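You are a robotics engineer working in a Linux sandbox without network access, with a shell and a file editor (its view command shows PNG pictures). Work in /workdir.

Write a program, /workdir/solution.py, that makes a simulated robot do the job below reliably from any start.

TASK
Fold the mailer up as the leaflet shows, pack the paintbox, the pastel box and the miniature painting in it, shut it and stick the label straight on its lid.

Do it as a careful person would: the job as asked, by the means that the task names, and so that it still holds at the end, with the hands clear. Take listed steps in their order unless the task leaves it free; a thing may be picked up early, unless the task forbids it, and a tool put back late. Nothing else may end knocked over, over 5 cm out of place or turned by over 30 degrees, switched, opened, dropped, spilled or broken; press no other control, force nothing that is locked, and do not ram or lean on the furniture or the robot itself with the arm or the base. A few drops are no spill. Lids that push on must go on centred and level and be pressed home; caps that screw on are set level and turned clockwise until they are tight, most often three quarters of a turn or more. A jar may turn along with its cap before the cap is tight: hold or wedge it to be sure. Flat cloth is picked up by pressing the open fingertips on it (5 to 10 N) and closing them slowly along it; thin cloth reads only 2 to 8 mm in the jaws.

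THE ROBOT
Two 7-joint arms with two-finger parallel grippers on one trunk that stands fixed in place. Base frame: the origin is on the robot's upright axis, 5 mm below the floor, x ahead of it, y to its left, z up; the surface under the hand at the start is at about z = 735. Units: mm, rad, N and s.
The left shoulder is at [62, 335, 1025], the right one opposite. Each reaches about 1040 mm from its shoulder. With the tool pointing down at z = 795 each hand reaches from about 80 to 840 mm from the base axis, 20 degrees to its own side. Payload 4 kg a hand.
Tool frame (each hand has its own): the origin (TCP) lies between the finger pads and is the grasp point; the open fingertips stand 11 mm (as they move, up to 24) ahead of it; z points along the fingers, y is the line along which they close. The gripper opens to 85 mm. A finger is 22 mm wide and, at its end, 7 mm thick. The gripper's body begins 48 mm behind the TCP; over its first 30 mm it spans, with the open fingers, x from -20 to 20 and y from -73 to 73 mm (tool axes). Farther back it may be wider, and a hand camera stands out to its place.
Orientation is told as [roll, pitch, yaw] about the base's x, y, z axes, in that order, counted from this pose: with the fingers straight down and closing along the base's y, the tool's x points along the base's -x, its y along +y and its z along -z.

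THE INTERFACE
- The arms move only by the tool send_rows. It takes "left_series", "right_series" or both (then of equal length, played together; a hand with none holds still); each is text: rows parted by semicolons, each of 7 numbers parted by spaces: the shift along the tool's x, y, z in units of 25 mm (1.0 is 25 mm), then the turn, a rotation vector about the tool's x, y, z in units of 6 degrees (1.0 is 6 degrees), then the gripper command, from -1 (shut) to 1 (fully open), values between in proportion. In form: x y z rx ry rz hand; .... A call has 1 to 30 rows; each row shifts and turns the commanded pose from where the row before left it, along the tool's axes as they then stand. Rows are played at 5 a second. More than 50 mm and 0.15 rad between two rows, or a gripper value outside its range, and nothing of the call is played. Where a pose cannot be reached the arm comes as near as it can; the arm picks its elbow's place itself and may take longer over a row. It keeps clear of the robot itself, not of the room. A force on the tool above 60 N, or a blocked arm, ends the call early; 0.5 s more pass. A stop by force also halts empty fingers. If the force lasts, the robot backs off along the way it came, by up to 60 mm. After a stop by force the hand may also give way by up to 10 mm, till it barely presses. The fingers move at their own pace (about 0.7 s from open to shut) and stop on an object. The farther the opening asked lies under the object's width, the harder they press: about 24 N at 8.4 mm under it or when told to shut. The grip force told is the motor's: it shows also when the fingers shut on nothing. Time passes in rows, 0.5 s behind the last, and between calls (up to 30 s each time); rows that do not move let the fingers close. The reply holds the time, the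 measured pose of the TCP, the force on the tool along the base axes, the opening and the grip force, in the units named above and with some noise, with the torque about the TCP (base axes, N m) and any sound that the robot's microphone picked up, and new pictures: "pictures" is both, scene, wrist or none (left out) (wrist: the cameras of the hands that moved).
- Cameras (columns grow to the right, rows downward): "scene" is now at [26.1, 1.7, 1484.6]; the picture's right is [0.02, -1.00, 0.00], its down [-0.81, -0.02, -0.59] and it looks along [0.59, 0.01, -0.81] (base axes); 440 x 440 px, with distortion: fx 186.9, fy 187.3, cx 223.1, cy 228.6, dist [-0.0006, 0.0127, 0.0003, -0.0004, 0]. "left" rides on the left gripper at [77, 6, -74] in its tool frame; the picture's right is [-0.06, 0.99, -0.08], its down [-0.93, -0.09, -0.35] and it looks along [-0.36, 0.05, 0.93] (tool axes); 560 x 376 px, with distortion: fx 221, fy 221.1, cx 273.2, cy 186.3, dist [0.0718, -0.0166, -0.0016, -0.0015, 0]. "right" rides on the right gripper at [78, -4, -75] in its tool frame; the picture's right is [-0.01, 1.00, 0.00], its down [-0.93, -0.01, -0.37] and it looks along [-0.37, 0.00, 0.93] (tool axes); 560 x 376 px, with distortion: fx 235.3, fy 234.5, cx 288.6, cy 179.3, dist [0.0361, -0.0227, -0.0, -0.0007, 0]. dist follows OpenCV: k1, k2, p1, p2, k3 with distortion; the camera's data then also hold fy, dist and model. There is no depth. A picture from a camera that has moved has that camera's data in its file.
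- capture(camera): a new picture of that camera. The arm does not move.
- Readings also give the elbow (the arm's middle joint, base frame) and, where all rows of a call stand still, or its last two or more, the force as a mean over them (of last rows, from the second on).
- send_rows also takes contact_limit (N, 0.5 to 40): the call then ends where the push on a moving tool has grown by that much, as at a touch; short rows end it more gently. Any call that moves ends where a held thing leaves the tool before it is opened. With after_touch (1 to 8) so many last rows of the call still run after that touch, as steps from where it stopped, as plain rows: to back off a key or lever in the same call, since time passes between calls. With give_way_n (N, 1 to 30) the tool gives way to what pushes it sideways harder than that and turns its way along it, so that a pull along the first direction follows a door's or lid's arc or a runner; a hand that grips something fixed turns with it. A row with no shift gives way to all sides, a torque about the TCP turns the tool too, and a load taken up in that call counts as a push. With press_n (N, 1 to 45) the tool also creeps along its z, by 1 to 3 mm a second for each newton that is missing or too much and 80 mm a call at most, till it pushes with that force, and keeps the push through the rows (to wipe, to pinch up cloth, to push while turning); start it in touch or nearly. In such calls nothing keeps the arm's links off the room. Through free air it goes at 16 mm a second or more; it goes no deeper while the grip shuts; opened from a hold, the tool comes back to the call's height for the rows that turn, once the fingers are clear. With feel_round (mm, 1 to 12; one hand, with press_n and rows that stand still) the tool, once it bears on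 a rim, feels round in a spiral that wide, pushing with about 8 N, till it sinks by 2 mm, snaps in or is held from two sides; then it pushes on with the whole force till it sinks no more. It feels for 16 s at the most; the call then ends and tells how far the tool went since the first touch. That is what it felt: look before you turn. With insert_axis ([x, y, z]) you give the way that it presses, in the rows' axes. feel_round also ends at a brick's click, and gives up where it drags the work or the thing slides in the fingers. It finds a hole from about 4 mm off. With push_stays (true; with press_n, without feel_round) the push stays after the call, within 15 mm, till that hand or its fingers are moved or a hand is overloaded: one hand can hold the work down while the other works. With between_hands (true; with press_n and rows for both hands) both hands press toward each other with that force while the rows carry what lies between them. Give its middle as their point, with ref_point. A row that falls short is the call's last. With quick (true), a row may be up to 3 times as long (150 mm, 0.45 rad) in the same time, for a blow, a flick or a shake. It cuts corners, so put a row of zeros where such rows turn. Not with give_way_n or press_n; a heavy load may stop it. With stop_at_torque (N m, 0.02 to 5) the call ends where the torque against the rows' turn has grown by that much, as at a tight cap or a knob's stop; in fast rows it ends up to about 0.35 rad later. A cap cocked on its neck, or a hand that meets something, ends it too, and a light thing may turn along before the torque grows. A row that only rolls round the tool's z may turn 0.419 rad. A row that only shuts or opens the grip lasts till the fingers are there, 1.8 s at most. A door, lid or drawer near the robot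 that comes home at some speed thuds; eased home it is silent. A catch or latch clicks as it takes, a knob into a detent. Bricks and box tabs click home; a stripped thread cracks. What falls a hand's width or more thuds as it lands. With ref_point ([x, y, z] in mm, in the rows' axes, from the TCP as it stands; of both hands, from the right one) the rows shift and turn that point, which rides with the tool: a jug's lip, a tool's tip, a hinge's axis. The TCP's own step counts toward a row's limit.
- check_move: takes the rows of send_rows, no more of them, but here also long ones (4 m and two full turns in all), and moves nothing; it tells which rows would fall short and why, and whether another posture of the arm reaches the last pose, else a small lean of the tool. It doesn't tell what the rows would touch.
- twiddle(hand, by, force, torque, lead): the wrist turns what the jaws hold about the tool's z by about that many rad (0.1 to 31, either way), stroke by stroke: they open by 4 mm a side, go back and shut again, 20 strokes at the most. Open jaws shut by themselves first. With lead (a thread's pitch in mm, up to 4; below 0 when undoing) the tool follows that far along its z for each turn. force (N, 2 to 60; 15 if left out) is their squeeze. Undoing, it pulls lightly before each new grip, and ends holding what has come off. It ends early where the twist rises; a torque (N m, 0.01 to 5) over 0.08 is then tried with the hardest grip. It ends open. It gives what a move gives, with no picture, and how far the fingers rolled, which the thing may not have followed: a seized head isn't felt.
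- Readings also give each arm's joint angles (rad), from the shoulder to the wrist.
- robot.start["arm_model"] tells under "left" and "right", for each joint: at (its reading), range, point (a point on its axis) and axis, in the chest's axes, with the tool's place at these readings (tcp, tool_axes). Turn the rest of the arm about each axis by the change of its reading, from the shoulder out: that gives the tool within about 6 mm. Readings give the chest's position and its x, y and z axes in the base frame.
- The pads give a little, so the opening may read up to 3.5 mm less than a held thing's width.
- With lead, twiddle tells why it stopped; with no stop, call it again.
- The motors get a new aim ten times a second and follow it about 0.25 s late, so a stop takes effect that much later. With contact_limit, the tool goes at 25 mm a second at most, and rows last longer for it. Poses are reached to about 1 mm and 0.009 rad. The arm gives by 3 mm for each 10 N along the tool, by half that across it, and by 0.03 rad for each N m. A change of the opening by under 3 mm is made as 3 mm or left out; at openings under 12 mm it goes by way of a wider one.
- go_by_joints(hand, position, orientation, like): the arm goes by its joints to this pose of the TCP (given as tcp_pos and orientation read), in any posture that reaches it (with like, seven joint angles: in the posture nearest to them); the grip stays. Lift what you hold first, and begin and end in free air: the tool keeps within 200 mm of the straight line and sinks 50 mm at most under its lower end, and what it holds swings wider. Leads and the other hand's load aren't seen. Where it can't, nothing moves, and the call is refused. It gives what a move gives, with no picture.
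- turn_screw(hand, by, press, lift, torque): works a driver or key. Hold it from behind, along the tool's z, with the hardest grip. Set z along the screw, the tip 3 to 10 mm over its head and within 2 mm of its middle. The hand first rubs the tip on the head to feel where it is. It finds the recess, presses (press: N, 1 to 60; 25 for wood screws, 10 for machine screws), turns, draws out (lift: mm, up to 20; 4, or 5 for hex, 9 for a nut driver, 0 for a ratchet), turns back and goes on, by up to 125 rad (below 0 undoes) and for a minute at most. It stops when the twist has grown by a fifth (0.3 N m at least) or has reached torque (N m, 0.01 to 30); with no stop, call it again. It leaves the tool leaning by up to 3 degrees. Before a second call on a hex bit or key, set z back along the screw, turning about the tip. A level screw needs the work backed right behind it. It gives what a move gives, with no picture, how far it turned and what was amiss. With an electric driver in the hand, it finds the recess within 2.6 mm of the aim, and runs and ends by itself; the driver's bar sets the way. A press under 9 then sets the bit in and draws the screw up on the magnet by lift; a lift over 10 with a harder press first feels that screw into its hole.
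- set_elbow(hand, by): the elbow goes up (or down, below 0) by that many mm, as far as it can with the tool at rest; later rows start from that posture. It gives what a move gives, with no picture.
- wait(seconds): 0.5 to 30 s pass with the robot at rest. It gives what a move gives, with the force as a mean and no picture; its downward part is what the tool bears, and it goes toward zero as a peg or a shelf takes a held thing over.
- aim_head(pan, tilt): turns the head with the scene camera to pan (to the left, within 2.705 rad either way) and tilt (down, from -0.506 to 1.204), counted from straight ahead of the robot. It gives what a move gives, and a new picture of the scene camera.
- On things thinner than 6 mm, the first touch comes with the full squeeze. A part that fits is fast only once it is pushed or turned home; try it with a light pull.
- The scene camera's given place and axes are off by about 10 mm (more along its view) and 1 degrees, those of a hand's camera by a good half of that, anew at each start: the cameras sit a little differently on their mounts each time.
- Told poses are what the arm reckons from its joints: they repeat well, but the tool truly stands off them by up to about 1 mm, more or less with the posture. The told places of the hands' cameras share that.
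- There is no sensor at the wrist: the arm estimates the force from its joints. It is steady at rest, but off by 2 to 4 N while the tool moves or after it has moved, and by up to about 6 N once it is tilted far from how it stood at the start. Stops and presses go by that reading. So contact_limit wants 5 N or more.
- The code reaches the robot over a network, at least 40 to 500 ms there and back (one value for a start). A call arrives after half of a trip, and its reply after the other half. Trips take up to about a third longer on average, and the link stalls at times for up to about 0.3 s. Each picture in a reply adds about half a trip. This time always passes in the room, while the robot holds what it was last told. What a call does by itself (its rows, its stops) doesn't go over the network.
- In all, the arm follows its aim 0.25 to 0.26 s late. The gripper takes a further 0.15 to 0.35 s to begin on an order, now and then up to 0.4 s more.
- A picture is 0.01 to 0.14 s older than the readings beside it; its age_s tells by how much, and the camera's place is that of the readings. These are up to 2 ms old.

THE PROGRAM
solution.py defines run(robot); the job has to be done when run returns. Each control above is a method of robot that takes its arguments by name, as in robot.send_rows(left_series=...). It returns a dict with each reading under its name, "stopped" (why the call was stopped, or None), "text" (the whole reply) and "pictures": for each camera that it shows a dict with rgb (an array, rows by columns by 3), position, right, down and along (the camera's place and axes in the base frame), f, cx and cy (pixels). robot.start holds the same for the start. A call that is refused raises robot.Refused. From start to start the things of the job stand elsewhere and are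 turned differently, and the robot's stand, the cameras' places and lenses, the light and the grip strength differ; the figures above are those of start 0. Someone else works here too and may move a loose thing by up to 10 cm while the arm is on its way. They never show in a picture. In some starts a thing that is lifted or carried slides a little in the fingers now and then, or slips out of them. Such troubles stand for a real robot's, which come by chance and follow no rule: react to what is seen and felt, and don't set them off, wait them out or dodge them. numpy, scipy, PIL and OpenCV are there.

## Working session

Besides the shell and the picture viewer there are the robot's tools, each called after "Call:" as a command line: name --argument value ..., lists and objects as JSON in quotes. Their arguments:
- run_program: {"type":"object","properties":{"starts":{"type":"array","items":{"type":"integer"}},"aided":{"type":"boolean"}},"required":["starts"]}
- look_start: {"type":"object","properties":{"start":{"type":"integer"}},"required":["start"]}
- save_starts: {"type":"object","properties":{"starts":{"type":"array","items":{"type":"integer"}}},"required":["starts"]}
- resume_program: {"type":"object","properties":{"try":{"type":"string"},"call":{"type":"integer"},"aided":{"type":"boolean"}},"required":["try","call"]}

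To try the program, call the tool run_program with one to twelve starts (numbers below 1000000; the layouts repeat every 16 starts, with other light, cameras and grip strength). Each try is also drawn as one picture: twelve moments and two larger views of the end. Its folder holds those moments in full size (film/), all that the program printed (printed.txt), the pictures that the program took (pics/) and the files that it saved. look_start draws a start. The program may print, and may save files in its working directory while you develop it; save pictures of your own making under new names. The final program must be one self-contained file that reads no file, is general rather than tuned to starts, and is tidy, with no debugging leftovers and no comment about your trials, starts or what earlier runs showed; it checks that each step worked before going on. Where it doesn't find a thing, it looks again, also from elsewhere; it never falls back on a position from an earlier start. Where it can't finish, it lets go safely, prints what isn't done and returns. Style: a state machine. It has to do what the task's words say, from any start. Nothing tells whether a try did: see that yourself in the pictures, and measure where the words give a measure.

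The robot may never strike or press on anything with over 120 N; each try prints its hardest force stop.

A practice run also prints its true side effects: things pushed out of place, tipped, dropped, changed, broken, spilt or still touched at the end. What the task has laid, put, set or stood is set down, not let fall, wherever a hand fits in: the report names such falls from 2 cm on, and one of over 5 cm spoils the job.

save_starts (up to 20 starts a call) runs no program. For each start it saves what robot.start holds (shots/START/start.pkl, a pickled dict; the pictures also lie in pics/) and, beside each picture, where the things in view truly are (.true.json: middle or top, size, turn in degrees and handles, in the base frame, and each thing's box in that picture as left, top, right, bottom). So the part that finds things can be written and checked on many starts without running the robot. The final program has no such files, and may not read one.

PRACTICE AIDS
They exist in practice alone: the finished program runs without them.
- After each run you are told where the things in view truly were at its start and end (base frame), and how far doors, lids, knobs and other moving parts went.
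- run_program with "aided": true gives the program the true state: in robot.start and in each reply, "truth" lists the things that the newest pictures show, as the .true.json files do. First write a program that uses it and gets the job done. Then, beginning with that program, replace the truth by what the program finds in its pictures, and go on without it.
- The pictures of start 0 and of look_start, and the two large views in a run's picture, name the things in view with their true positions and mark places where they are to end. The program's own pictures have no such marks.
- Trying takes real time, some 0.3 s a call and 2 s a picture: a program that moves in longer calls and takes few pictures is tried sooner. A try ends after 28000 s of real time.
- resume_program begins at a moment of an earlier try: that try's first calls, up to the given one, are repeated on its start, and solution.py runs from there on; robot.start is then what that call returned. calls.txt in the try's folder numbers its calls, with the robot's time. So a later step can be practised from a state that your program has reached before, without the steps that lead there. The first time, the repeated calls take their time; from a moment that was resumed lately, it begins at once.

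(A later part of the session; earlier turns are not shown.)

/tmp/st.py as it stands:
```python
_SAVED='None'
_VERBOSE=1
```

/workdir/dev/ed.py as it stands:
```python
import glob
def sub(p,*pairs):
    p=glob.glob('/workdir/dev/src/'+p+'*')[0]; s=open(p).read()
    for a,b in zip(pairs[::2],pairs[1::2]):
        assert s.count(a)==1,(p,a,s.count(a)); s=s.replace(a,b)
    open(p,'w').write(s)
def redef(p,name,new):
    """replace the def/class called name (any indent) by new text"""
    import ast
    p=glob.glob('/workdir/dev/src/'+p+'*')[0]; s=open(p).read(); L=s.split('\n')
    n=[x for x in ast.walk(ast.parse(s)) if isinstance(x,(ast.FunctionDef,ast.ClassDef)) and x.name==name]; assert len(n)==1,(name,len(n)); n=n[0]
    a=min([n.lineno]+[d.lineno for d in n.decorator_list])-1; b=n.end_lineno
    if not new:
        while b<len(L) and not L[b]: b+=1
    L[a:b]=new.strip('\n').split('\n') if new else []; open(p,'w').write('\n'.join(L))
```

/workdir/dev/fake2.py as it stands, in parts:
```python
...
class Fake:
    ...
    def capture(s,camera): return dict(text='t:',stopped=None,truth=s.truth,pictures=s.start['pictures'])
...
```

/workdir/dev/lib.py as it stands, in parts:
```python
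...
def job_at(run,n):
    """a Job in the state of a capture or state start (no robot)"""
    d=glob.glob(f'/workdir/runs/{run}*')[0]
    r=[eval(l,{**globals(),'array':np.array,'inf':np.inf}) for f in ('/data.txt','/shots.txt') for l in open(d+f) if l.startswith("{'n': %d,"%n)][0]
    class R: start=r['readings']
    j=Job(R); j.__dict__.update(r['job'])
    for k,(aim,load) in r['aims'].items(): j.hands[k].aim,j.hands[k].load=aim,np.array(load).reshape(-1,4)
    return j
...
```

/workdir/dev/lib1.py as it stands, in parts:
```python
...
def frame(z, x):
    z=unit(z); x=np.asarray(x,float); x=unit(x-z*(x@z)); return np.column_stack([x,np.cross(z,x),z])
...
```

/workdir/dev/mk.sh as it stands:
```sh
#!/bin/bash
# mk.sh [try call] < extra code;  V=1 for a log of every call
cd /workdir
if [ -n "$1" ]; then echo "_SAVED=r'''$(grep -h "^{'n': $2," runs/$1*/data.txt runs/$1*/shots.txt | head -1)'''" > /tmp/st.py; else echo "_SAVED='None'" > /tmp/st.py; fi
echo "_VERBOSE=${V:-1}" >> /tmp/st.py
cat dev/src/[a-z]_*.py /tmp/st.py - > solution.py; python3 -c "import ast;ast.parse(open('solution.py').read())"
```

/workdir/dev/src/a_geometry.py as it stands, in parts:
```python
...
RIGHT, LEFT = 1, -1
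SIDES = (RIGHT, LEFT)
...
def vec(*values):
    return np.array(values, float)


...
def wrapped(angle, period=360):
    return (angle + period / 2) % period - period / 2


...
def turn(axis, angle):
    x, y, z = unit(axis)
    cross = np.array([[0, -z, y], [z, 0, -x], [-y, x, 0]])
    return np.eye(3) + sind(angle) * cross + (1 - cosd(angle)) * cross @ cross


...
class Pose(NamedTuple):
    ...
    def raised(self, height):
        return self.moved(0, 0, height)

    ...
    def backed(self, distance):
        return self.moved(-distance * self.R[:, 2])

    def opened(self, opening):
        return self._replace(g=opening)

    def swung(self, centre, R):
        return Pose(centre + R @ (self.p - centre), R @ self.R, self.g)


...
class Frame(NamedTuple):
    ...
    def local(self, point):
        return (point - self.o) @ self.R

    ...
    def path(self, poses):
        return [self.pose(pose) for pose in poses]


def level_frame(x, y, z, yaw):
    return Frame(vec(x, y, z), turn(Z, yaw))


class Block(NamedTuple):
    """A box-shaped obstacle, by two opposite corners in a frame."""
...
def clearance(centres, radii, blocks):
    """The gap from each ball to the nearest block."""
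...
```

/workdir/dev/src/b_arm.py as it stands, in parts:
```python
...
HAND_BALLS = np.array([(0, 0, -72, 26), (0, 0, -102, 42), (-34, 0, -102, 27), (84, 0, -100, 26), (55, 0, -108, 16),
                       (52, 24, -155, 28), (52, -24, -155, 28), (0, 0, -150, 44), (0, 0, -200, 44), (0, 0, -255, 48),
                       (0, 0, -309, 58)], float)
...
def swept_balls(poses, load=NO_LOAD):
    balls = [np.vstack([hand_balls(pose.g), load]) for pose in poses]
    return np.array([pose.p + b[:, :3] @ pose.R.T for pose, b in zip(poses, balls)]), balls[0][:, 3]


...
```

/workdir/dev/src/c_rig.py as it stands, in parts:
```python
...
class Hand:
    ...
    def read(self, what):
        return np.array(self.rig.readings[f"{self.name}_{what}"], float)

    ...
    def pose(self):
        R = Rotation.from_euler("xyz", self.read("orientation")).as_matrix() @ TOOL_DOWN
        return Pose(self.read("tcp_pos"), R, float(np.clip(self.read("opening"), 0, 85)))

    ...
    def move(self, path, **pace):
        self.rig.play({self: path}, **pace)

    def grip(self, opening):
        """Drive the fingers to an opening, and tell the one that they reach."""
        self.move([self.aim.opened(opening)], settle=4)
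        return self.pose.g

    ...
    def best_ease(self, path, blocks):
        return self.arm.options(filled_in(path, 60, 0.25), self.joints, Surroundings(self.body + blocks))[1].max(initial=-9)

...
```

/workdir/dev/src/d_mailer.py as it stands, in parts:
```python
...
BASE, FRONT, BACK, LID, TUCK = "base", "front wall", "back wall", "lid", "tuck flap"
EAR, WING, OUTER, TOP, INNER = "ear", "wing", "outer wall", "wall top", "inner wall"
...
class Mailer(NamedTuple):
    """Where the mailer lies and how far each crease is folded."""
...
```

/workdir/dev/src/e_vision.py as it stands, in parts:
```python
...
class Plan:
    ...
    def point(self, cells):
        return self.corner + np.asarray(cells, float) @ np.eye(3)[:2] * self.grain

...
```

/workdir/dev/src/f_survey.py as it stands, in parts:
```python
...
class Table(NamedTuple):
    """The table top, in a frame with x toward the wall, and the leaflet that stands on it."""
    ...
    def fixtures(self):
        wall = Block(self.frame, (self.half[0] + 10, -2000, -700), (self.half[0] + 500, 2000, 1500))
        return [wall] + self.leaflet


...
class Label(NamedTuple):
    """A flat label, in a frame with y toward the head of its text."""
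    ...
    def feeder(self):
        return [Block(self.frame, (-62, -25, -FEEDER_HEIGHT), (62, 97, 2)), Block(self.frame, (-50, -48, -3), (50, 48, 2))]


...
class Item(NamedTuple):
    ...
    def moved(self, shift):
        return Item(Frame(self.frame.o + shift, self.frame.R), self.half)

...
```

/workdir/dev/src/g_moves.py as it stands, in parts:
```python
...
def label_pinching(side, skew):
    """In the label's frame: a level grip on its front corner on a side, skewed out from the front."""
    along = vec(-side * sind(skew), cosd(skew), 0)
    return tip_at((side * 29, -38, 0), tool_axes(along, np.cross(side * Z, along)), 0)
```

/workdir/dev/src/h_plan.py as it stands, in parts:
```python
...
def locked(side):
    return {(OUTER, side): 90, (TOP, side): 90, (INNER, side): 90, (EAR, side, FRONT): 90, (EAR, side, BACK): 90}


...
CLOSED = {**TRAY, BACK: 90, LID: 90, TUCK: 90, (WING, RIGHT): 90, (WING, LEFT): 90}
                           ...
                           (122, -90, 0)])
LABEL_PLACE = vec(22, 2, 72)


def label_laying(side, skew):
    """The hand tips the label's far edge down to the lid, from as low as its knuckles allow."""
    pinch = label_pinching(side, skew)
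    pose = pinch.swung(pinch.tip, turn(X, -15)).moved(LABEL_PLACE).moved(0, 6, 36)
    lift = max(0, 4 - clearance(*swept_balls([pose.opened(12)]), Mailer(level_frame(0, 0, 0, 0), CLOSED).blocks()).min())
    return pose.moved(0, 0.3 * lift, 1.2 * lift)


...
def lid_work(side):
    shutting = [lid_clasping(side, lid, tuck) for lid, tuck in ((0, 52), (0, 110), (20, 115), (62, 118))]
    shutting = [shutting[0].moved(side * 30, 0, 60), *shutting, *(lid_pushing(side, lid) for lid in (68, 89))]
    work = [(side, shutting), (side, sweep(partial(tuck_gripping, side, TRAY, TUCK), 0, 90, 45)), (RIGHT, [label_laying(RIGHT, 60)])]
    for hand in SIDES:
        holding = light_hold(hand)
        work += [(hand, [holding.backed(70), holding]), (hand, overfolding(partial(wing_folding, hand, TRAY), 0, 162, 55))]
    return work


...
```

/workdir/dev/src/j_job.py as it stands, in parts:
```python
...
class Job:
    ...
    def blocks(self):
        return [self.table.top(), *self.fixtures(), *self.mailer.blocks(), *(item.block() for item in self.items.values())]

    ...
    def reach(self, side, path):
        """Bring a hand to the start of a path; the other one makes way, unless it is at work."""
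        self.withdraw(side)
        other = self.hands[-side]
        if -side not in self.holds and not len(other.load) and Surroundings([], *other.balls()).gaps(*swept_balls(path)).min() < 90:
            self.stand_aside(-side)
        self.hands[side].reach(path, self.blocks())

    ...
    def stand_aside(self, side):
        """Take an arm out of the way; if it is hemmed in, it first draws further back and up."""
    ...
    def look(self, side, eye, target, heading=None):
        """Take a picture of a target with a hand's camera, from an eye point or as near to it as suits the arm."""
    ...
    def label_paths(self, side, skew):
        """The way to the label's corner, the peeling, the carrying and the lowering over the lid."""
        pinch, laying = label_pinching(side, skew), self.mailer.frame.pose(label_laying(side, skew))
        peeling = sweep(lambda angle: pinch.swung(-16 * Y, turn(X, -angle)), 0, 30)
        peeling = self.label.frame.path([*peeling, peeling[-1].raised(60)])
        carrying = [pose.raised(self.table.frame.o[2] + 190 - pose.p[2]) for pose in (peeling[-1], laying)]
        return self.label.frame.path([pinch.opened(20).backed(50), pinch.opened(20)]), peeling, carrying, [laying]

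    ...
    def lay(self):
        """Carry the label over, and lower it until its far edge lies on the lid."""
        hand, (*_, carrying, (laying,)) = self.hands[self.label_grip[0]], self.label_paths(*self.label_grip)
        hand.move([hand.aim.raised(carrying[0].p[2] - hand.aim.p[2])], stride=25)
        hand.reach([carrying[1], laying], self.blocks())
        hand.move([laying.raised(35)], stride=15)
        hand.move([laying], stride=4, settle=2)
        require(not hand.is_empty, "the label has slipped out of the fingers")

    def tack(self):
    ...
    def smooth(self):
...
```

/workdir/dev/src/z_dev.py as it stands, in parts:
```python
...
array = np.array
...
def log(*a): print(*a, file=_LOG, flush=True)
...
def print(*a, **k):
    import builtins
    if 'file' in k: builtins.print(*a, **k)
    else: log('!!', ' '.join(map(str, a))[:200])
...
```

View /tmp/m.png

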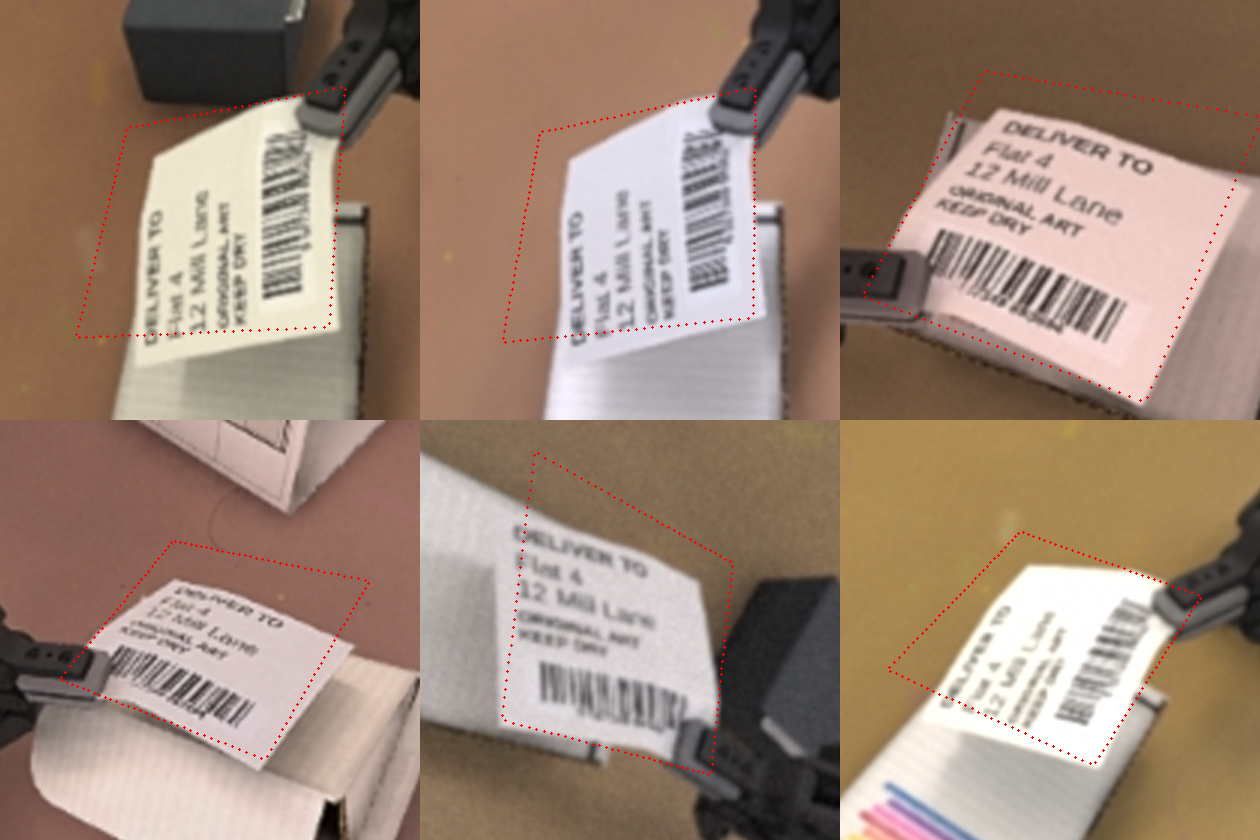

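```bash
cd /workdir && cat dev/src/c_rig.py | sed -n '/^class Hand/,$p'; sed -n '/^def hand_balls/,/^class Surr/p' dev/src/b_arm.py; cat dev/x_shut.py
```

```text
class Hand:
    """One arm with its gripper. Its aim is the commanded pose, from which it lags under a load."""

    def __init__(self, rig, side):
        self.rig, self.side, self.name = rig, side, NAMES[side]
        self.arm = Arm(rig.readings["arm_model"][self.name], rig.chest, side)
        self.body = [Block(rig.chest, low, high) for low, high in BODY_PARTS]
        self.body += [Block(rig.chest, (10, y - 52, -285), (114, y + 52, top)) for y, top in ((-side * 335, -90), (side * 335, 120))]
        self.aim = self.pose
        self.load = NO_LOAD

    def read(self, what):
        return np.array(self.rig.readings[f"{self.name}_{what}"], float)

    @property
    def pose(self):
        R = Rotation.from_euler("xyz", self.read("orientation")).as_matrix() @ TOOL_DOWN
        return Pose(self.read("tcp_pos"), R, float(np.clip(self.read("opening"), 0, 85)))

    @property
    def joints(self):
        return self.read("joint angles")

    def tool_balls(self):
        return np.vstack([hand_balls(self.pose.g), self.load])

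    def balls(self):
        centres, radii = self.arm.balls(self.joints[None], self.tool_balls())
        return centres[0], radii

    def around(self, blocks):
        return Surroundings(self.body + blocks, *self.rig.hands[-self.side].balls())

    def synchronise(self):
        self.aim = self.pose.opened(self.aim.g)

    def move(self, path, **pace):
        self.rig.play({self: path}, **pace)

    def grip(self, opening):
        """Drive the fingers to an opening, and tell the one that they reach."""
        self.move([self.aim.opened(opening)], settle=4)
        return self.pose.g

    def clasp(self, widest, narrowest):
        """Close the fingers step by step until they press lightly, and tell whether they do."""
        for opening in np.arange(widest, narrowest, -3.2):
            self.grip(opening)
            if self.read("gripper_force") > 6:
                return True
        return False

    @property
    def is_empty(self):
        return self.read("gripper_force") < 1.5 or self.pose.g < 0.15

    def lead(self, force):
        """How far the aim has to lead the tool for it to push with a force."""
        return self.arm.compliance(self.joints) @ force

    def pressing(self, path, force):
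        """The aims with which the tool follows a close-set path while it pushes with a force."""
        q, aims = self.joints[None], []
        for pose in path:
            q = self.arm.solve(q, pose, 3)[0]
            aims.append(pose.moved(self.arm.compliance(q[0]) @ force))
        return aims

    def push(self):
        """The force with which the tool pushes, from how far it lags."""
        return np.linalg.solve(self.arm.compliance(self.joints), self.aim.p - self.pose.p)

    def press(self, force):
        """Push down with a force on what the tool rests against."""
        self.move([self.aim._replace(p=self.pose.p + self.lead(-force * Z))], stride=3, settle=2)

    def relax(self):
        self.move([self.pose.opened(self.aim.g)], stride=8)

    def feel(self, direction, reach):
        """Step in a direction until the tool is held up, and return the pose of the first touch."""
        self.synchronise()
        start = self.aim
        for distance in np.arange(2.5, reach + 2.5, 2.5):
            self.move([start.moved(direction * distance)], settle=1)
            travel = (self.pose.p - start.p) @ direction
            if distance - travel > 1.5:
                return start.moved(direction * travel)
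        raise Missing("the finger met nothing where it should have")

    def bear(self, pose, limit, rounds=7):
        """Push on toward a pose against a springy load, with no more than a limit of force."""
        self.move([pose], stride=5)
        for _ in range(rounds):
            lead = self.aim.p - pose.p + 0.7 * (pose.p - self.pose.p)
            force = length(np.linalg.solve(self.arm.compliance(self.joints), lead))
            self.move([pose.moved(lead * limit / max(force, limit))], stride=4, settle=3)

    def best_ease(self, path, blocks):
        return self.arm.options(filled_in(path, 60, 0.25), self.joints, Surroundings(self.body + blocks))[1].max(initial=-9)

    def merit(self, path, blocks):
        """How well a path suits the arm and keeps clear of some blocks."""
        return min(self.best_ease(path, blocks), 0.3 + clearance(*swept_balls(path), blocks + self.body).min() / 50)

    def easiest(self, paths, blocks):
        """The path with the most merit, with a liking for the earlier ones."""
        best = (-np.inf, 0)
        for k, path in enumerate(paths):
            if best[0] < 1 - 0.1 * k:
                best = max(best, (self.merit(path, blocks) - 0.1 * k, k))
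        return paths[best[1]]

    def reach(self, path, blocks, other_stays=True):
        """Go through free air to the first pose of a path, in a posture that suits all of it."""
        around, rows = self.around(blocks), filled_in(path)
        later = around if other_stays else Surroundings(around.blocks)
        straight = filled_in([self.aim.opened(self.pose.g), path[0]])
        gaps = around.gaps(*swept_balls(straight, self.load))
        is_free = (gaps >= np.minimum(np.minimum(gaps[0], gaps[-1]) - 3, Router.MARGIN)).all()
        direct = self.arm.ease(self.joints[None], straight + rows, later)[0] if is_free else -np.inf
        if direct < (0.15 if len(self.load) else 0.7):
            postures, ease = self.arm.options(rows, self.joints, later)
            ease = np.minimum(ease, self.arm.ease(postures, [], around)) if len(postures) else ease
            merit = ease - 0.1 - 0.08 * abs(postures - self.joints).max(1)
            for k in np.argsort(-merit)[:4]:
                if ease[k] > -0.1 and merit[k] > direct and self.travel(postures[k], around):
                    break
            else:
                if direct < -0.1:
                    raise Trouble(f"the {self.name} arm has no free way to where it is needed")
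        self.move(path[:1], stride=30 if len(self.load) else 45, settle=1)
        self.synchronise()

    def stand_aside(self, blocks):
        """Take the whole arm out of the head camera's view and the other arm's way."""
        pose = Pose(vec(170, -self.side * 670, 1060), tool_axes(-Z, turn(Z, self.side * 40) @ X), self.aim.g)
        if length(self.pose.p - pose.p) > 20:
            postures = self.arm.postures(pose, vec(self.side * 1.2, 0, 0, 1.7, 0, 1.4, self.side * 2))
            if not self.travel(postures[abs(postures[:, [2, 4]]).sum(1).argmin()], self.around(blocks)):
                self.reach([pose], blocks)

    def travel(self, goal, around):
        router = Router(self.arm, self.tool_balls(), around, self.joints, goal)
        way = router.search()
        if way is None:
            return False
        for q in [q for a, b in pairwise([self.joints, *way]) for q in router.legs(a, b)]:
            (tcp,), (R,), _, _ = self.arm.forward(q[None])
            orientation = Rotation.from_matrix(R @ TOOL_DOWN).as_euler("xyz")
            try:
                reply = self.rig.call("go_by_joints", hand=self.name, position=tcp.tolist(), orientation=orientation.tolist(),
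                                      like=q.tolist())
            except Trouble:
                if abs(q - self.joints).max() < 0.5:
                    raise
                return self.travel((q + self.joints) / 2, around) and self.travel(goal, around)
            for hand in self.rig.hands.values() if reply["stopped"] else [self]:
                hand.synchronise()
            if reply["stopped"]:
                raise Trouble(reply["stopped"])
        return True


def hand_balls(opening):
    """Balls (x, y, z, radius in tool axes) that stand for the hand up to the wrist."""
    w, tip = opening / 2, tip_lead(opening)
    finger = np.array([(5, w + 4, tip - 6, 6), (-5, w + 4, tip - 6, 6), (0, w + 6, tip - 18, 11), (0, w + 7, tip - 34, 12),
                       (0, w + 15, tip - 50, 16), (0, 32 + 0.66 * w, -42, 17), (0, 44 + 0.3 * w, -68, 22)])
    return np.vstack([finger, finger * (1, -1, 1, 1), HAND_BALLS])


def swept_balls(poses, load=NO_LOAD):
    balls = [np.vstack([hand_balls(pose.g), load]) for pose in poses]
    return np.array([pose.p + b[:, :3] @ pose.R.T for pose, b in zip(poses, balls)]), balls[0][:, 3]


class Surroundings(NamedTuple):
def _setup(job, dy=0, dz=0):
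    f = level_frame(492, -17, 726.08 + dz, -86.5)
    job.mailer = Mailer(f, {**TRAY, BACK: 89.5, LID: 0, TUCK: 52, (WING, 1): 92, (WING, -1): 92})
    job.fixtures = lambda: []
    job.blocks = lambda: [Block(level_frame(0, 0, 0, 0), (150, -900, 0), (1200, 900, 726)), Block(level_frame(0, 0, 0, 0), (680, -900, 0), (1200, 900, 1000)), *job.mailer.blocks()]
    job.places = {CLOSING: Place(1, f, LEFT)}
    job.look(RIGHT, f.point((250, -30, 170)), f.point((0, -20, 80)), heading=-110)
    T = spy.truth['mailer']
    f = level_frame(*T['centre'][:2], 726.08 + dz, T['yaw']); job.mailer = job.mailer._replace(frame=Frame(f.point((0, dy, 0)), f.R))
    return job.hands[LEFT]
def _see(tag):
    spy.capture(camera='right'); T = spy.truth; m = spy.job.mailer
    log('  >', tag, ' '.join('%s=%.1f' % (_short(n), v['now']) for n, v in T.items() if 'now' in v and _short(n) in ('BW', 'FW', 'L', 'TF', 'LLW', 'RLW')), m.frame.local(vec(*T['mailer']['centre'])) if 'mailer' in T else '', T.get('mailer', {}).get('tilt'))
def _try(self, dy=0, dz=0):
    hand = _setup(self, dy, dz); side = LEFT
    def clasping(lid, tuck, gap=0): return lid_clasping(side, {**TRAY, BACK: 91, LID: lid, TUCK: tuck}, gap)
    def pushing(lid): return lid_pushing(side, {**TRAY, BACK: 91, LID: lid})
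    lid = -2
    tucking = sweep(lambda tuck: clasping(lid, tuck, ramp(tuck, (52, 30), (100, 15))), self.mailer.angle(TUCK), 110)
    lowering = sweep(lambda angle: clasping(angle, ramp(angle, (0, 110), (40, 116))), lid, 60, 4)
    pressing = sweep(pushing, 66, 89, 5)
    way = [*tucking, *lowering, *pressing]
    self.approach(side, [way[0].moved(side * 30, 0, 60), *way])
    self.follow(side, [way[0].raised(25)], settle=1)
    self.follow(side, tucking, stride=6, settle=1)
    self.follow(side, lowering[:1], stride=3, settle=2); _see('die')
    self.follow(side, lowering[:-1], settle=1); _see('56')
    self.follow(side, lowering[-1:], settle=1); _see('60')
    for k in range(len(pressing)):
        self.follow(side, pressing[k:k+1], stride=5, settle=1); _see('p%d' % k)
    hand.move([hand.aim.moved(hand.lead(-15 * Z))], stride=2, settle=2); _see('press')
    self.rig.wait(10)
    hand.move([hand.aim.raised(40)], stride=5); _see('up')
def _again(self, lid, tuck):
    f = level_frame(503, -7, 726.08, -87)
    self.mailer = Mailer(f, {**TRAY, BACK: 90, LID: lid, TUCK: tuck, (WING, 1): 92, (WING, -1): 92})
    self.fixtures = lambda: []
    self.blocks = lambda: [Block(level_frame(0, 0, 0, 0), (150, -900, 0), (1200, 900, 726)), Block(level_frame(0, 0, 0, 0), (720, -900, 0), (1200, 900, 1000)), *self.mailer.blocks()]
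    spy.capture(camera='scene'); T = spy.truth['mailer']
    self.mailer = self.mailer._replace(frame=level_frame(*T['centre'][:2], 726.08, T['yaw']))
    side = LEFT; hand = self.hands[side]; self.pin(RIGHT, rim_pin(RIGHT), 32); _see('pin')
    tucking = sweep(lambda tuck: lid_clasping(side, lid, tuck, ramp(tuck, (52, 30), (100, 15))), self.mailer.angle(TUCK), 110)
    lowering = sweep(lambda angle: lid_clasping(side, angle, ramp(angle, (0, 110), (40, 115))), lid, 62, 4)
    pressing = sweep(partial(lid_pushing, side), 68, 89, 5)
    self.approach(side, [tucking[0].moved(side * 30, 0, 60), *tucking, *lowering, *pressing]); self.follow(side, [tucking[0].raised(25)], settle=1)
    self.follow(side, tucking[:5], stride=6, settle=1); _see('t')
    self.follow(side, tucking[5:], stride=6, settle=1); _see('t')
    self.follow(side, lowering[:1], stride=3, settle=2); _see('die')
    for k in range(0, len(lowering), 2):
        self.follow(side, lowering[k:k+2], settle=1); _see('l%d' % k)
    for k in range(len(pressing)):
        self.follow(side, pressing[k:k+1], stride=3, settle=1); _see('p%d' % k)
```

```bash
cd /workdir && sed -n '/^class Surr/,$p' dev/src/b_arm.py
```

```text
class Surroundings(NamedTuple):
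    """What an arm has to keep clear of: blocks, and the balls of the other arm."""
    blocks: list
    centres: np.ndarray = NO_LOAD[:, :3]
    radii: np.ndarray = NO_LOAD[:, 3]

    def gaps(self, centres, radii):
        squares = (centres ** 2).sum(-1)[..., None] + (self.centres ** 2).sum(-1) - 2 * centres @ self.centres.T
        to_arm = (np.sqrt(np.maximum(squares, 0)) - self.radii).min(-1, initial=np.inf) - radii
        return np.minimum(to_arm, clearance(centres, radii, self.blocks))


class Arm:
    """Kinematics of one arm, for many postures at once."""

    def __init__(self, model, chest, side):
        self.side = side
        self.rest = vec(*model["at"])
        self.low, self.high = np.array(model["range"]).T
        self.low[3] = LEAST_ELBOW_BEND
        self.points = chest.point(model["point"])
        self.shoulder = self.points[1]
        self.axes = unit(np.array(model["axis"]) @ chest.R.T)
        self.crosses = np.array([np.cross(np.eye(3), axis) for axis in self.axes])
        self.tool = chest.times(Frame(vec(*model["tcp"]), Rotation.from_matrix(np.array(model["tool_axes"]).T).as_matrix()))
        self.random = np.random.default_rng(0)

    def forward(self, q):
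        """TCP, tool axes, joint points and joint axes."""
        R, t = np.tile(np.eye(3), (len(q), 1, 1)), np.zeros((len(q), 3))
        points, axes = [], []
        for point, axis, cross, angle in zip(self.points, self.axes, self.crosses, (q - self.rest).T):
            points.append(t + R @ point)
            axes.append(R @ axis)
            R = R @ (np.eye(3) + np.sin(angle)[:, None, None] * cross + (1 - np.cos(angle))[:, None, None] * (cross @ cross))
            t = points[-1] - R @ point
        return t + R @ self.tool.o, R @ self.tool.R, np.stack(points, 1), np.stack(axes, 1)

    def solve(self, q, pose, rounds):
        """Least joint motion to a pose, as the robot's own control does it, and what is left of the way."""
        for _ in range(rounds):
            tcp, R, points, axes = self.forward(q)
            error = np.hstack([pose.p - tcp, 300 * rotation_vector(pose.R @ R.swapaxes(1, 2))])
            jacobian = np.concatenate([np.cross(axes, tcp[:, None] - points), 300 * axes], 2)
            step = (jacobian @ np.linalg.solve(jacobian.swapaxes(1, 2) @ jacobian + 100 * np.eye(6), error[..., None]))[..., 0]
            q = q + step / np.maximum(1, 2 * abs(step).max(1, keepdims=True))
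        return q, length(error)

    def postures(self, pose, near):
        """Different postures within the joint limits that reach a pose."""
        seeds = self.random.uniform(vec(-2, 0, -2.4, 0.6, -3, -1.8, -3), vec(2, 1.6, 2.4, 2.2, 3, 1.8, 3), (70, 7))
        q, error = self.solve(np.vstack([near, near + self.random.normal(0, 0.35, (14, 7)), seeds]), pose, 22)
        q = wrapped(q, 2 * np.pi)
        return q[(error < 0.5) & (self.slack(q) > 0.02)]

    def slack(self, q):
        return np.minimum(q - self.low, self.high - q).min(-1)

    @staticmethod
    def agility(q):
        """How far postures are from those in which joint axes line up, so that the tool cannot move every way."""
        return np.minimum.reduce([np.hypot(q[:, 5], np.cos(q[:, 4])), np.hypot(q[:, 1], np.cos(q[:, 2])), np.hypot(q[:, 1], q[:, 5])])

    def balls(self, q, tool_balls):
        tcp, R, points, _ = self.forward(q)
        shoulder, elbow, wrist = points[:, 1], points[:, 3], points[:, 5]
        links = [wrist + (elbow - wrist) * u for u in FOREARM_SHARES] + [elbow + (shoulder - elbow) * u for u in UPPER_ARM_SHARES]
        tool = tcp[:, None] + tool_balls[:, :3] @ R.swapaxes(1, 2)
        return np.concatenate([np.stack(links, 1), tool], 1), np.append(LINK_RADII, tool_balls[:, 3])

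    def ease(self, q, poses, around):
        """How freely the arm follows close-set poses from each posture: below 0 it cannot, 1 is ample."""
        track, worst = [q], np.ones(len(q))
        for pose in poses:
            q, error = self.solve(q, pose, 3)
            worst = np.minimum.reduce([worst, 2 - error, (0.75 - abs(q - track[-1]).max(1)) / 0.4, self.slack(q) / 0.3,
                                       (self.agility(q) - 0.15) / 0.35, (q[:, 3] ** 2 - LEAST_ELBOW_BEND ** 2) / 0.39])
            track.append(q)
        track = np.array(track[::2] + track[-1:])
        centres, radii = self.balls(track.reshape(-1, 7), NO_LOAD)
        room, elbow_out = (around.gaps(centres, radii).min(1) - 15) / 70, 0.4 - self.side * centres[:, len(FOREARM_SHARES) - 1, 1] / 600
        return np.minimum(worst, np.minimum(room, elbow_out).reshape(len(track), -1).min(0))

    def options(self, poses, near, around):
        """Postures for the first of some close-set poses, each with its ease for all of them."""
        postures = self.postures(poses[0], near)
        return postures, self.ease(postures, poses, around) if len(postures) else np.zeros(0)

    def compliance(self, q):
        """How far the TCP gives way under a force."""
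        (tcp,), (R,), (points,), (axes,) = self.forward(q[None])
        levers = np.cross(axes, tcp - points)
        return levers.T @ np.diag([1 / 1.1e6] * 4 + [1 / 5.7e5] * 3) @ levers + R @ np.diag([0.17, 0.17, 0.3]) @ R.T


class Router:
    """Finds a way through joint space on which an arm touches nothing."""
    MARGIN = 30

    def __init__(self, arm, tool_balls, around, start, goal):
        self.arm, self.tool_balls, self.around = arm, tool_balls, around
        self.ends = np.array([start, goal])
        self.end_centres, radii = arm.balls(self.ends, tool_balls)
        self.end_gaps = around.gaps(self.end_centres, radii)

    def free(self, a, b):
        q = np.linspace(a, b, int(abs(b - a) @ vec(22, 22, 18, 18, 10, 10, 4)) + 2)
        centres, radii = self.arm.balls(q, self.tool_balls)
        near_ends = (self.end_gaps - 3 + 0.08 * length(centres[:, None] - self.end_centres)).min(1)
        return bool((self.around.gaps(centres, radii) >= np.minimum(near_ends, self.MARGIN)).all())

    def search(self):
        """The postures to pass through after the start, or None."""
        start, goal = self.ends
        if self.free(start, goal):
            return [goal]
        trees = [[[start]], [[goal]]]
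        for attempt in range(260):
            spread = 0.15 + attempt / 260
            via = start + (goal - start) * self.arm.random.uniform(-0.1, 1.1) + self.arm.random.normal(0, spread, 7)
            via[1] -= 0.25
            via = np.clip(via, self.arm.low + 0.1, self.arm.high - 0.1)
            ways = [min(tree, key=lambda way: length(way[-1] - via)) for tree in trees]
            joined = [self.free(way[-1], via) for way in ways]
            if all(joined):
                return self.shortened(ways[0] + [via] + ways[1][::-1])
            for tree, way, joins in zip(trees, ways, joined):
                if joins:
                    tree.append(way + [via])
        return None

    def shortened(self, way):
        if len(way) == 1:
            return []
        farthest = next((k for k in range(len(way) - 1, 1, -1) if self.free(way[0], way[k])), 1)
        return [way[farthest]] + self.shortened(way[farthest:])

    def legs(self, a, b):
        """Split a joint move into parts on which the tool goes nearly straight."""
        tcp = self.arm.forward(np.linspace(a, b, 9))[0]
        bulge = length(tcp - np.linspace(tcp[0], tcp[-1], 9)).max()
        sag = min(tcp[0, 2], tcp[-1, 2]) - tcp[:, 2].min()
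        if bulge < 110 and sag < 25:
            return [b]
        return self.legs(a, (a + b) / 2) + self.legs((a + b) / 2, b)
```

```bash
cd /workdir && cat > /tmp/t.py <<'E'
exec(open('/workdir/dev/lib.py').read())
B=Mailer(level_frame(0,0,0,0),CLOSED).blocks()
print(HAND_BALLS)
for side in SIDES:
  for skew in (45,60,75,83):
    out=[]
    for tilt,roll in ((15,0),(30,0),(45,0),(60,0),(15,8),(30,8),(45,8),(30,15),(45,15)):
        p=label_pinching(side,skew); p=p.swung(p.tip,turn(Y,-side*roll)@turn(X,-tilt)).moved(LABEL_PLACE).moved(0,8,0).opened(12)
        out.append(next(h for h in range(5,120) if clearance(*swept_balls([p.raised(h)]),B).min()>=2))
    print(side,skew,out)
for run,n in (('075_start125',873),('066_start102',977)):
    j=job_at(run,n)
    for side,skew in product(SIDES,(45,60,75,83)):
        P=j.label_paths(side,skew); path=sum(P,[]); h=j.hands[side]; F=j.table.fixtures()
        print(run,side,skew,'all %.2f in %.2f peel %.2f lay %.2f | fix %.2f mailer %.2f feeder %.2f'%(h.best_ease(path,F),h.best_ease(P[0],F),h.best_ease(P[0]+P[1],F),h.best_ease(P[2][1:]+P[3],F),.3+clearance(*swept_balls(path),F+h.body).min()/50,clearance(*swept_balls(path[:2]), j.mailer.blocks()).min()/30,clearance(*swept_balls([path[-1].backed(40)]), j.label.feeder()[:1]).min()/30))
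    print(j.label.frame.o,j.mailer.frame.o,j.mailer.frame.yaw)
E
python3 /tmp/t.py
```

```text
[[   0.    0.  -72.   26.]
 [   0.    0. -102.   42.]
 [ -34.    0. -102.   27.]
 [  84.    0. -100.   26.]
 [  55.    0. -108.   16.]
 [  52.   24. -155.   28.]
 [  52.  -24. -155.   28.]
 [   0.    0. -150.   44.]
 [   0.    0. -200.   44.]
 [   0.    0. -255.   48.]
 [   0.    0. -309.   58.]]
1 45 [27, 19, 16, 14, 22, 17, 15, 16, 14]
1 60 [40, 25, 18, 16, 29, 18, 17, 17, 16]
1 75 [42, 34, 25, 19, 29, 24, 18, 18, 17]
1 83 [41, 36, 30, 25, 31, 27, 23, 21, 18]
-1 45 [27, 19, 16, 14, 22, 17, 15, 16, 14]
-1 60 [43, 27, 18, 16, 34, 19, 17, 17, 16]
-1 75 [62, 48, 32, 20, 49, 36, 22, 25, 17]
-1 83 [67, 59, 47, 33, 53, 45, 34, 33, 22]
075_start125 1 45 all -9.00 in -9.00 peel -9.00 lay 0.41 | fix 3.45 mailer 10.21 feeder 5.17
075_start125 1 60 all -9.00 in -9.00 peel -9.00 lay 0.96 | fix 4.81 mailer 10.26 feeder 3.83
075_start125 1 75 all -9.00 in -9.00 peel -9.00 lay 1.00 | fix 4.29 mailer 10.25 feeder 2.12
075_start125 1 83 all -9.00 in -9.00 peel -9.00 lay 0.94 | fix 3.34 mailer 10.22 feeder 0.94
075_start125 -1 45 all -0.32 in 0.31 peel 0.30 lay -9.00 | fix 0.78 mailer 5.35 feeder 11.51
075_start125 -1 60 all -0.31 in 0.38 peel 0.39 lay -9.00 | fix 1.06 mailer 3.89 feeder 11.63
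075_start125 -1 75 all 0.23 in 0.45 peel 0.47 lay 0.24 | fix 1.78 mailer 2.55 feeder 11.61
075_start125 -1 83 all 0.51 in 0.49 peel 0.51 lay 0.65 | fix 2.37 mailer 1.46 feeder 11.55
[ 642.8 -333.9  802.7] [495.8   4.1 727.7] -73.66922460481864Traceback (most recent call last):
  File "/tmp/t.py", line 12, in <module>
    j=job_at(run,n)
  File "<string>", line 61, in job_at
IndexError: list index out of range
```

```bash
cd /workdir && python3 - <<'E'
exec(open('dev/ed.py').read())
redef('h','label_laying','''def label_laying(side, skew):
    """The hand tips the label's far edge down to the lid, and bends it flat from as low as the knuckles allow."""
    pinch = label_pinching(side, skew).moved(LABEL_PLACE)
    above, low = (pinch.swung(pinch.tip, turn(X, -tilt)).moved(0, y, z) for tilt, y, z in ((20, 32, 72), (45, 9, 34)))
    lift = max(0, 2 - clearance(*swept_balls([low.opened(12)]), Mailer(level_frame(0, 0, 0, 0), CLOSED).blocks()).min())
    return [above, low.moved(0, 0.5 * lift, 1.2 * lift)]
''')
sub('h','(RIGHT, [label_laying(RIGHT, 60)])','(RIGHT, label_laying(RIGHT, 60))','LABEL_PLACE = vec(22, 2, 72)','LABEL_PLACE = vec(22, 0, 72)')
sub('j','self.mailer.frame.pose(label_laying(side, skew))','self.mailer.frame.path(label_laying(side, skew))','(peeling[-1], laying)]','(peeling[-1], laying[0])]','peeling, carrying, [laying]','peeling, carrying, laying',
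'(*_, carrying, (laying,))','(*_, carrying, laying)','hand.reach([carrying[1], laying], self.blocks())','hand.reach([carrying[1], *laying], self.blocks())','hand.move([laying.raised(35)], stride=15)','hand.move(laying[:1], stride=15)','hand.move([laying], stride=4, settle=2)','hand.move(laying, stride=3, swing=0.04, settle=2)')
E
cat > dev/x_label.py <<'E'
def _see(tag):
    spy.capture(camera='scene'); T = spy.truth; m = spy.job.mailer.frame
    log('  >', tag, *['%s %s y%.1f t%.0f' % (k, m.local(vec(*T[k]['centre'])), wrapped(T[k]['yaw'] - m.yaw), T[k]['tilt']) for k in ('label', 'mailer') if k in T])
def _label(job, grip):
    room = [Block(level_frame(0, 0, 0, 0), (150, -900, 0), (1200, 900, 805)), Block(level_frame(0, 0, 0, 0), (720, -900, 0), (1200, 900, 1000))]
    for h in job.hands.values(): h.move([h.aim.raised(30)]); h.stand_aside(room)
    spy.capture(camera='scene'); T = spy.truth; log(list(T))
    f = level_frame(*T['mailer']['centre'][:2], 726.08, T['mailer']['yaw'])
    job.mailer = Mailer(f, CLOSED); job.locked_creases = set(locked(1)) | set(locked(-1)) | {TUCK, (WING, 1), (WING, -1)}
    job.table = Table(level_frame(640, 0, 726.08, 0), vec(380, 650), room[1:])
    job.label = Label(level_frame(*T['label']['centre'][:2], 801.08, T['label']['yaw']))
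    job.label_grip = side, _ = grip
    hand, paths = job.hands[side], job.label_paths(*grip)
    hand.reach(sum(paths, []), job.blocks())
    hand.move(paths[0], stride=10, settle=1); hand.grip(0); hand.move(paths[1], stride=2, swing=0.05)
    hand.load = np.array([(0, 0, 60, 60)])
    job.lay(); _see('laid')
    job.look(-side, f.point((-side * 200, 20, 200)), f.point((22, 0, 80))); _see('laid')
    job.tack(); _see('tacked')
    job.smooth(); _see('end')
E
V=1 dev/mk.sh < <(cat dev/x_label.py; echo "def _main(job, saved): _label(job, (RIGHT, 60))")
```

```text
(no output)
```

Call:
resume_program --try "045_start15" --call 330 --aided true

```text
start 15: the program ran to its end; ended at 838 s after 88 calls; force stops 0; side effects: none; picture: runs/076_start15/film.png
truly, at the start (base frame, mm): mailer middle [397.0, -26.0, 728.0], turned -89.0 degrees; paintbox middle [585.0, 221.0, 734.0], turned -107.0 degrees; mailer inside top [401.0, -26.0, 729.0], turned -89.0 degrees; pastel box middle [474.0, 366.0, 734.0], turned -70.0 degrees; miniature painting middle [643.0, 422.0, 735.0], turned 37.0 degrees; label middle [447.0, -392.0, 801.0], turned -101.0 degrees; mailer left inner wall middle [394.0, 183.0, 728.0], turned to 0.0 degrees (shut 90.0, open 0.0); leaflet middle [837.0, 313.0, 859.0], turned -89.0 degrees; mailer left lid wing middle [579.0, 90.0, 728.0], turned to 0.0 degrees (shut 90.0, open 0.0); mailer left back ear middle [486.0, 96.0, 728.0], turned to 0.0 degrees (shut 90.0, open 0.0); mailer left wall top middle [394.0, 146.0, 728.0], turned to 0.0 degrees (shut 90.0, open 0.0); mailer back wall middle [490.0, -25.0, 728.0], turned to -0.0 degrees (shut 90.0, open 0.0); mailer right back ear middle [490.0, -145.0, 728.0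], turned to 0.0 degrees (shut 90.0, open 0.0); mailer right outer wall middle [399.0, -160.0, 728.0], turned to -0.0 degrees (shut 90.0, open 0.0); mailer left outer wall middle [395.0, 107.0, 728.0], turned to -0.0 degrees (shut 90.0, open 0.0); mailer lid middle [581.0, -23.0, 728.0], turned to -0.0 degrees (shut 90.0, open 0.0)
truly, at the end (base frame, mm): label middle [496.0, -39.0, 797.0], turned -85.0 degrees; mailer left wall top middle [483.0, 79.0, 798.0], turned to 91.8 degrees (shut 90.0, open 0.0); mailer left lid wing middle [485.0, 69.0, 769.0], turned to 92.4 degrees (shut 90.0, open 0.0); mailer left outer wall middle [482.0, 82.0, 763.0], turned to 89.6 degrees (shut 90.0, open 0.0); mailer lid middle [491.0, -16.0, 795.0], turned to 91.4 degrees (shut 90.0, open 0.0); mailer front wall middle [433.0, -21.0, 762.0], turned to 89.4 degrees (shut 90.0, open 0.0); mailer tuck flap middle [436.0, -21.0, 761.0], turned to 88.2 degrees (shut 90.0, open 0.0); mailer back wall middle [548.0, -11.0, 763.0], turned to 91.0 degrees (shut 90.0, open 0.0); mailer right wall top middle [499.0, -111.0, 798.0], turned to 92.7 degrees (shut 90.0, open 0.0); mailer right inner wall middle [499.0, -107.0, 763.0], turned to 86.7 degrees (shut 90.0, open 0.0); mailer right outer wall middle [499.0, -114.0, 763.0], turned to 89.6 degrees (shut 90.0, open 0.0)
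truly, parts that move: mailer left inner wall turns from 90 (shut) to 0 (open) degrees: 0 at the start, 0 to 110 on the way, 87.6 at the end; mailer left lid wing turns from 90 (shut) to 0 (open) degrees: 0 at the start, 0 to 155.6 on the way, 92.4 at the end; mailer left back ear turns from 90 (shut) to 0 (open) degrees: 0 at the start, -22 to 156.3 on the way, 89.5 at the end; mailer left wall top turns from 90 (shut) to 0 (open) degrees: 0 at the start, -0.2 to 98.7 on the way, 91.8 at the end; mailer back wall turns from 90 (shut) to 0 (open) degrees: -0 at the start, -0 to 145.8 on the way, 91 at the end; mailer right back ear turns from 90 (shut) to 0 (open) degrees: 0 at the start, -22 to 149.6 on the way, 89.5 at the end; mailer right outer wall turns from 90 (shut) to 0 (open) degrees: -0 at the start, -0 to 91.3 on the way, 89.6 at the end; mailer left outer wall turns from 90 (shut) to 0 (open) degrees: -0 at the start, -0 to 90.4 on the way, 89.6 at the end
```

```bash
cd /workdir && grep -E 'lay|tack|  >|!!|Error|  I' runs/076_start15/log.txt | sed 's/  */ /g' | cut -c1-130; ls runs/076_start15/pics/*.png | tail -12; python3 - <<'E'
import cv2,glob,numpy as np
F=sorted(glob.glob('/workdir/runs/076_start15/pics/*left.png'))[-3:]
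cv2.imwrite('/tmp/m.png',np.hstack([cv2.resize(cv2.imread(f)[60:330,140:440],None,fx=2,fy=2) for f in F[:2]]))
E
```

```text
 .21 t736 s lay:2364 r[ 388.3 -119.9 183.8] F[ 1 2 -1] g0.4 s0.42
 .22 t740 s lay:2365 r[ 49.9 -8.5 184.6] F[ 1 2 -2] g0.4 s0.21
 .23 t741 s lay:2366 r[ 51.3 -6. 144.5] F[0 2 0] g0.4 s0.25
 .24 t745 s lay:2367 r[ 51.4 -28. 106.2] F[ 0 1 -1] g0.4 s0.28
 > laid label [21.6 6.1 91.9] y0.0 t16 mailer [0. 0. 1.9] y0.0 t0
 > laid label [21.6 6.1 91.9] y0.0 t16 mailer [0. 0. 1.9] y0.0 t0
 .34 t761 s tack:2377 r[ 50.8 -28. 106.2] F[ 0 0 -1] g12.2 s0.28
 .35 t764 s tack:2378 r[ 62.6 -55. 113.3] F[0 1 0] g12.2 s0.20
 .36 t765 s tack:2379 r[ 84.5 -64.4 146.6] F[ 0 2 -2] g12.2 s0.18
 > tacked label [23.3 3. 70.9] y0.0 t2 mailer [0. 0. 1.9] y0.0 t0
 > end label [23.2 6. 70.9] y0.6 t2 mailer [-0.1 2.8 1.9] y0.6 t0
runs/076_start15/pics/378_scene.png
runs/076_start15/pics/389_scene.png
runs/076_start15/pics/404_scene.png
runs/076_start15/pics/407_left.png
runs/076_start15/pics/408_scene.png
runs/076_start15/pics/419_scene.png
runs/076_start15/pics/464_left.png
runs/076_start15/pics/467_left.png
runs/076_start15/pics/468_scene.png
```

View /tmp/m.png

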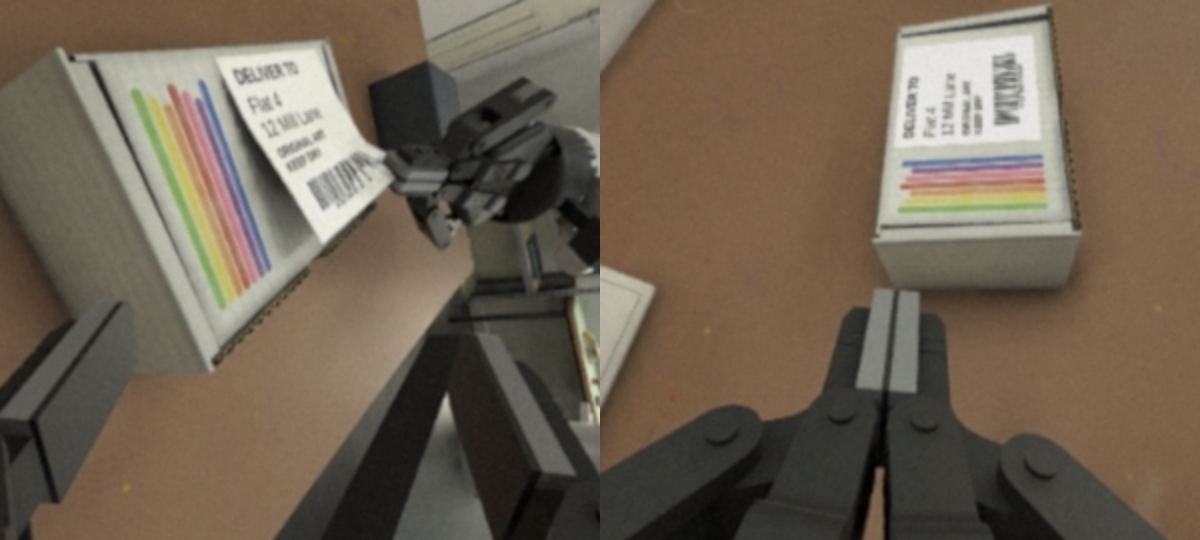

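```bash
cd /workdir && python3 - <<'E'
exec(open('dev/ed.py').read())
sub('h','((20, 32, 72), (45, 9, 34))','((20, 30, 72), (45, 7, 34))')
E
V=1 dev/mk.sh < <(cat dev/x_label.py; echo "def _main(job, saved): _label(job, (LEFT, 83))"); cat > /tmp/t.py <<'E'
exec(open('/workdir/dev/lib.py').read())
for d in sorted(glob.glob('/workdir/runs/075_*'))+['/workdir/runs/066_start%d'%k for k in (98,99,100,101,102)]:
    st={l.split("'state': '")[1].split("'")[0]:int(l[6:].split(',')[0]) for l in reversed(open(d+'/data.txt').readlines())}
    if 'LAY' not in st: continue
    j=job_at(d[14:],st['LAY']); out=[]
    for side,skew in product(SIDES,(45,60,75,83)):
        P=j.label_paths(side,skew); path=sum(P,[]); h=j.hands[side]; F=j.table.fixtures()
        v=[h.best_ease(path,F),.3+clearance(*swept_balls(path),F+h.body).min()/50,clearance(*swept_balls(path[:2]), j.mailer.blocks()).min()/30,clearance(*swept_balls([path[-1].backed(40)]), j.label.feeder()[:1]).min()/30]
        out.append('%5.2f%s'%(min(v),'efmd'[np.argmin(v)]))
    print(int(d[23:])%16,*out,flush=True)
E
python3 /tmp/t.py
```

```text
7  0.40e  0.71e  0.46e -9.00e -0.29e -0.16e  0.43e  0.49e
8  0.69e  0.70e  0.59e  0.20d  0.13e -0.15m -1.78m -1.80m
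9  0.66e  0.66e  0.35e -9.00e -0.05e -0.00e  0.48e  0.46e
10  0.53e  0.23e -9.00e -9.00e -0.10e -0.55m -1.66m -1.75m
11 -0.41e  0.45e  0.79e  0.70e -0.86f -0.14f  0.41e  0.49e
12  0.58e  0.28e -9.00e -9.00e -0.69f -0.12e  0.15e  0.41e
13 -9.00e -9.00e -9.00e -9.00e -0.18e -0.16e  0.37e  0.51e
14 -0.24e  0.58e  0.71e  0.03d -0.37e  0.30e -0.03m -1.61m
15 -0.13e  0.72e  0.76e  0.71e -0.55e -0.01e  0.61e -0.32m
0 -0.43e  0.42e  0.71e  0.07d -1.17m -1.39m -1.44m -1.46m
1  0.04e  0.79e  0.75e  0.69e -0.03e  0.03e  0.49e -0.20m
2  0.40e  0.72e  0.58d  0.06d -0.94e -0.38e  0.19e  0.57e
3  0.68e  0.59e  0.35e -9.00e -0.45e -0.45m -1.76m -1.80m
4  0.68e  0.65e  0.55e -0.18d -0.42e -0.39m -1.28m -1.82m
5 -0.48e  0.33f  0.82e  0.81e -0.04e  0.07e  0.50e  0.58e
6 -9.00e -1.36e -0.51f -0.03f -0.66e -0.09e  0.56m -0.52m
```

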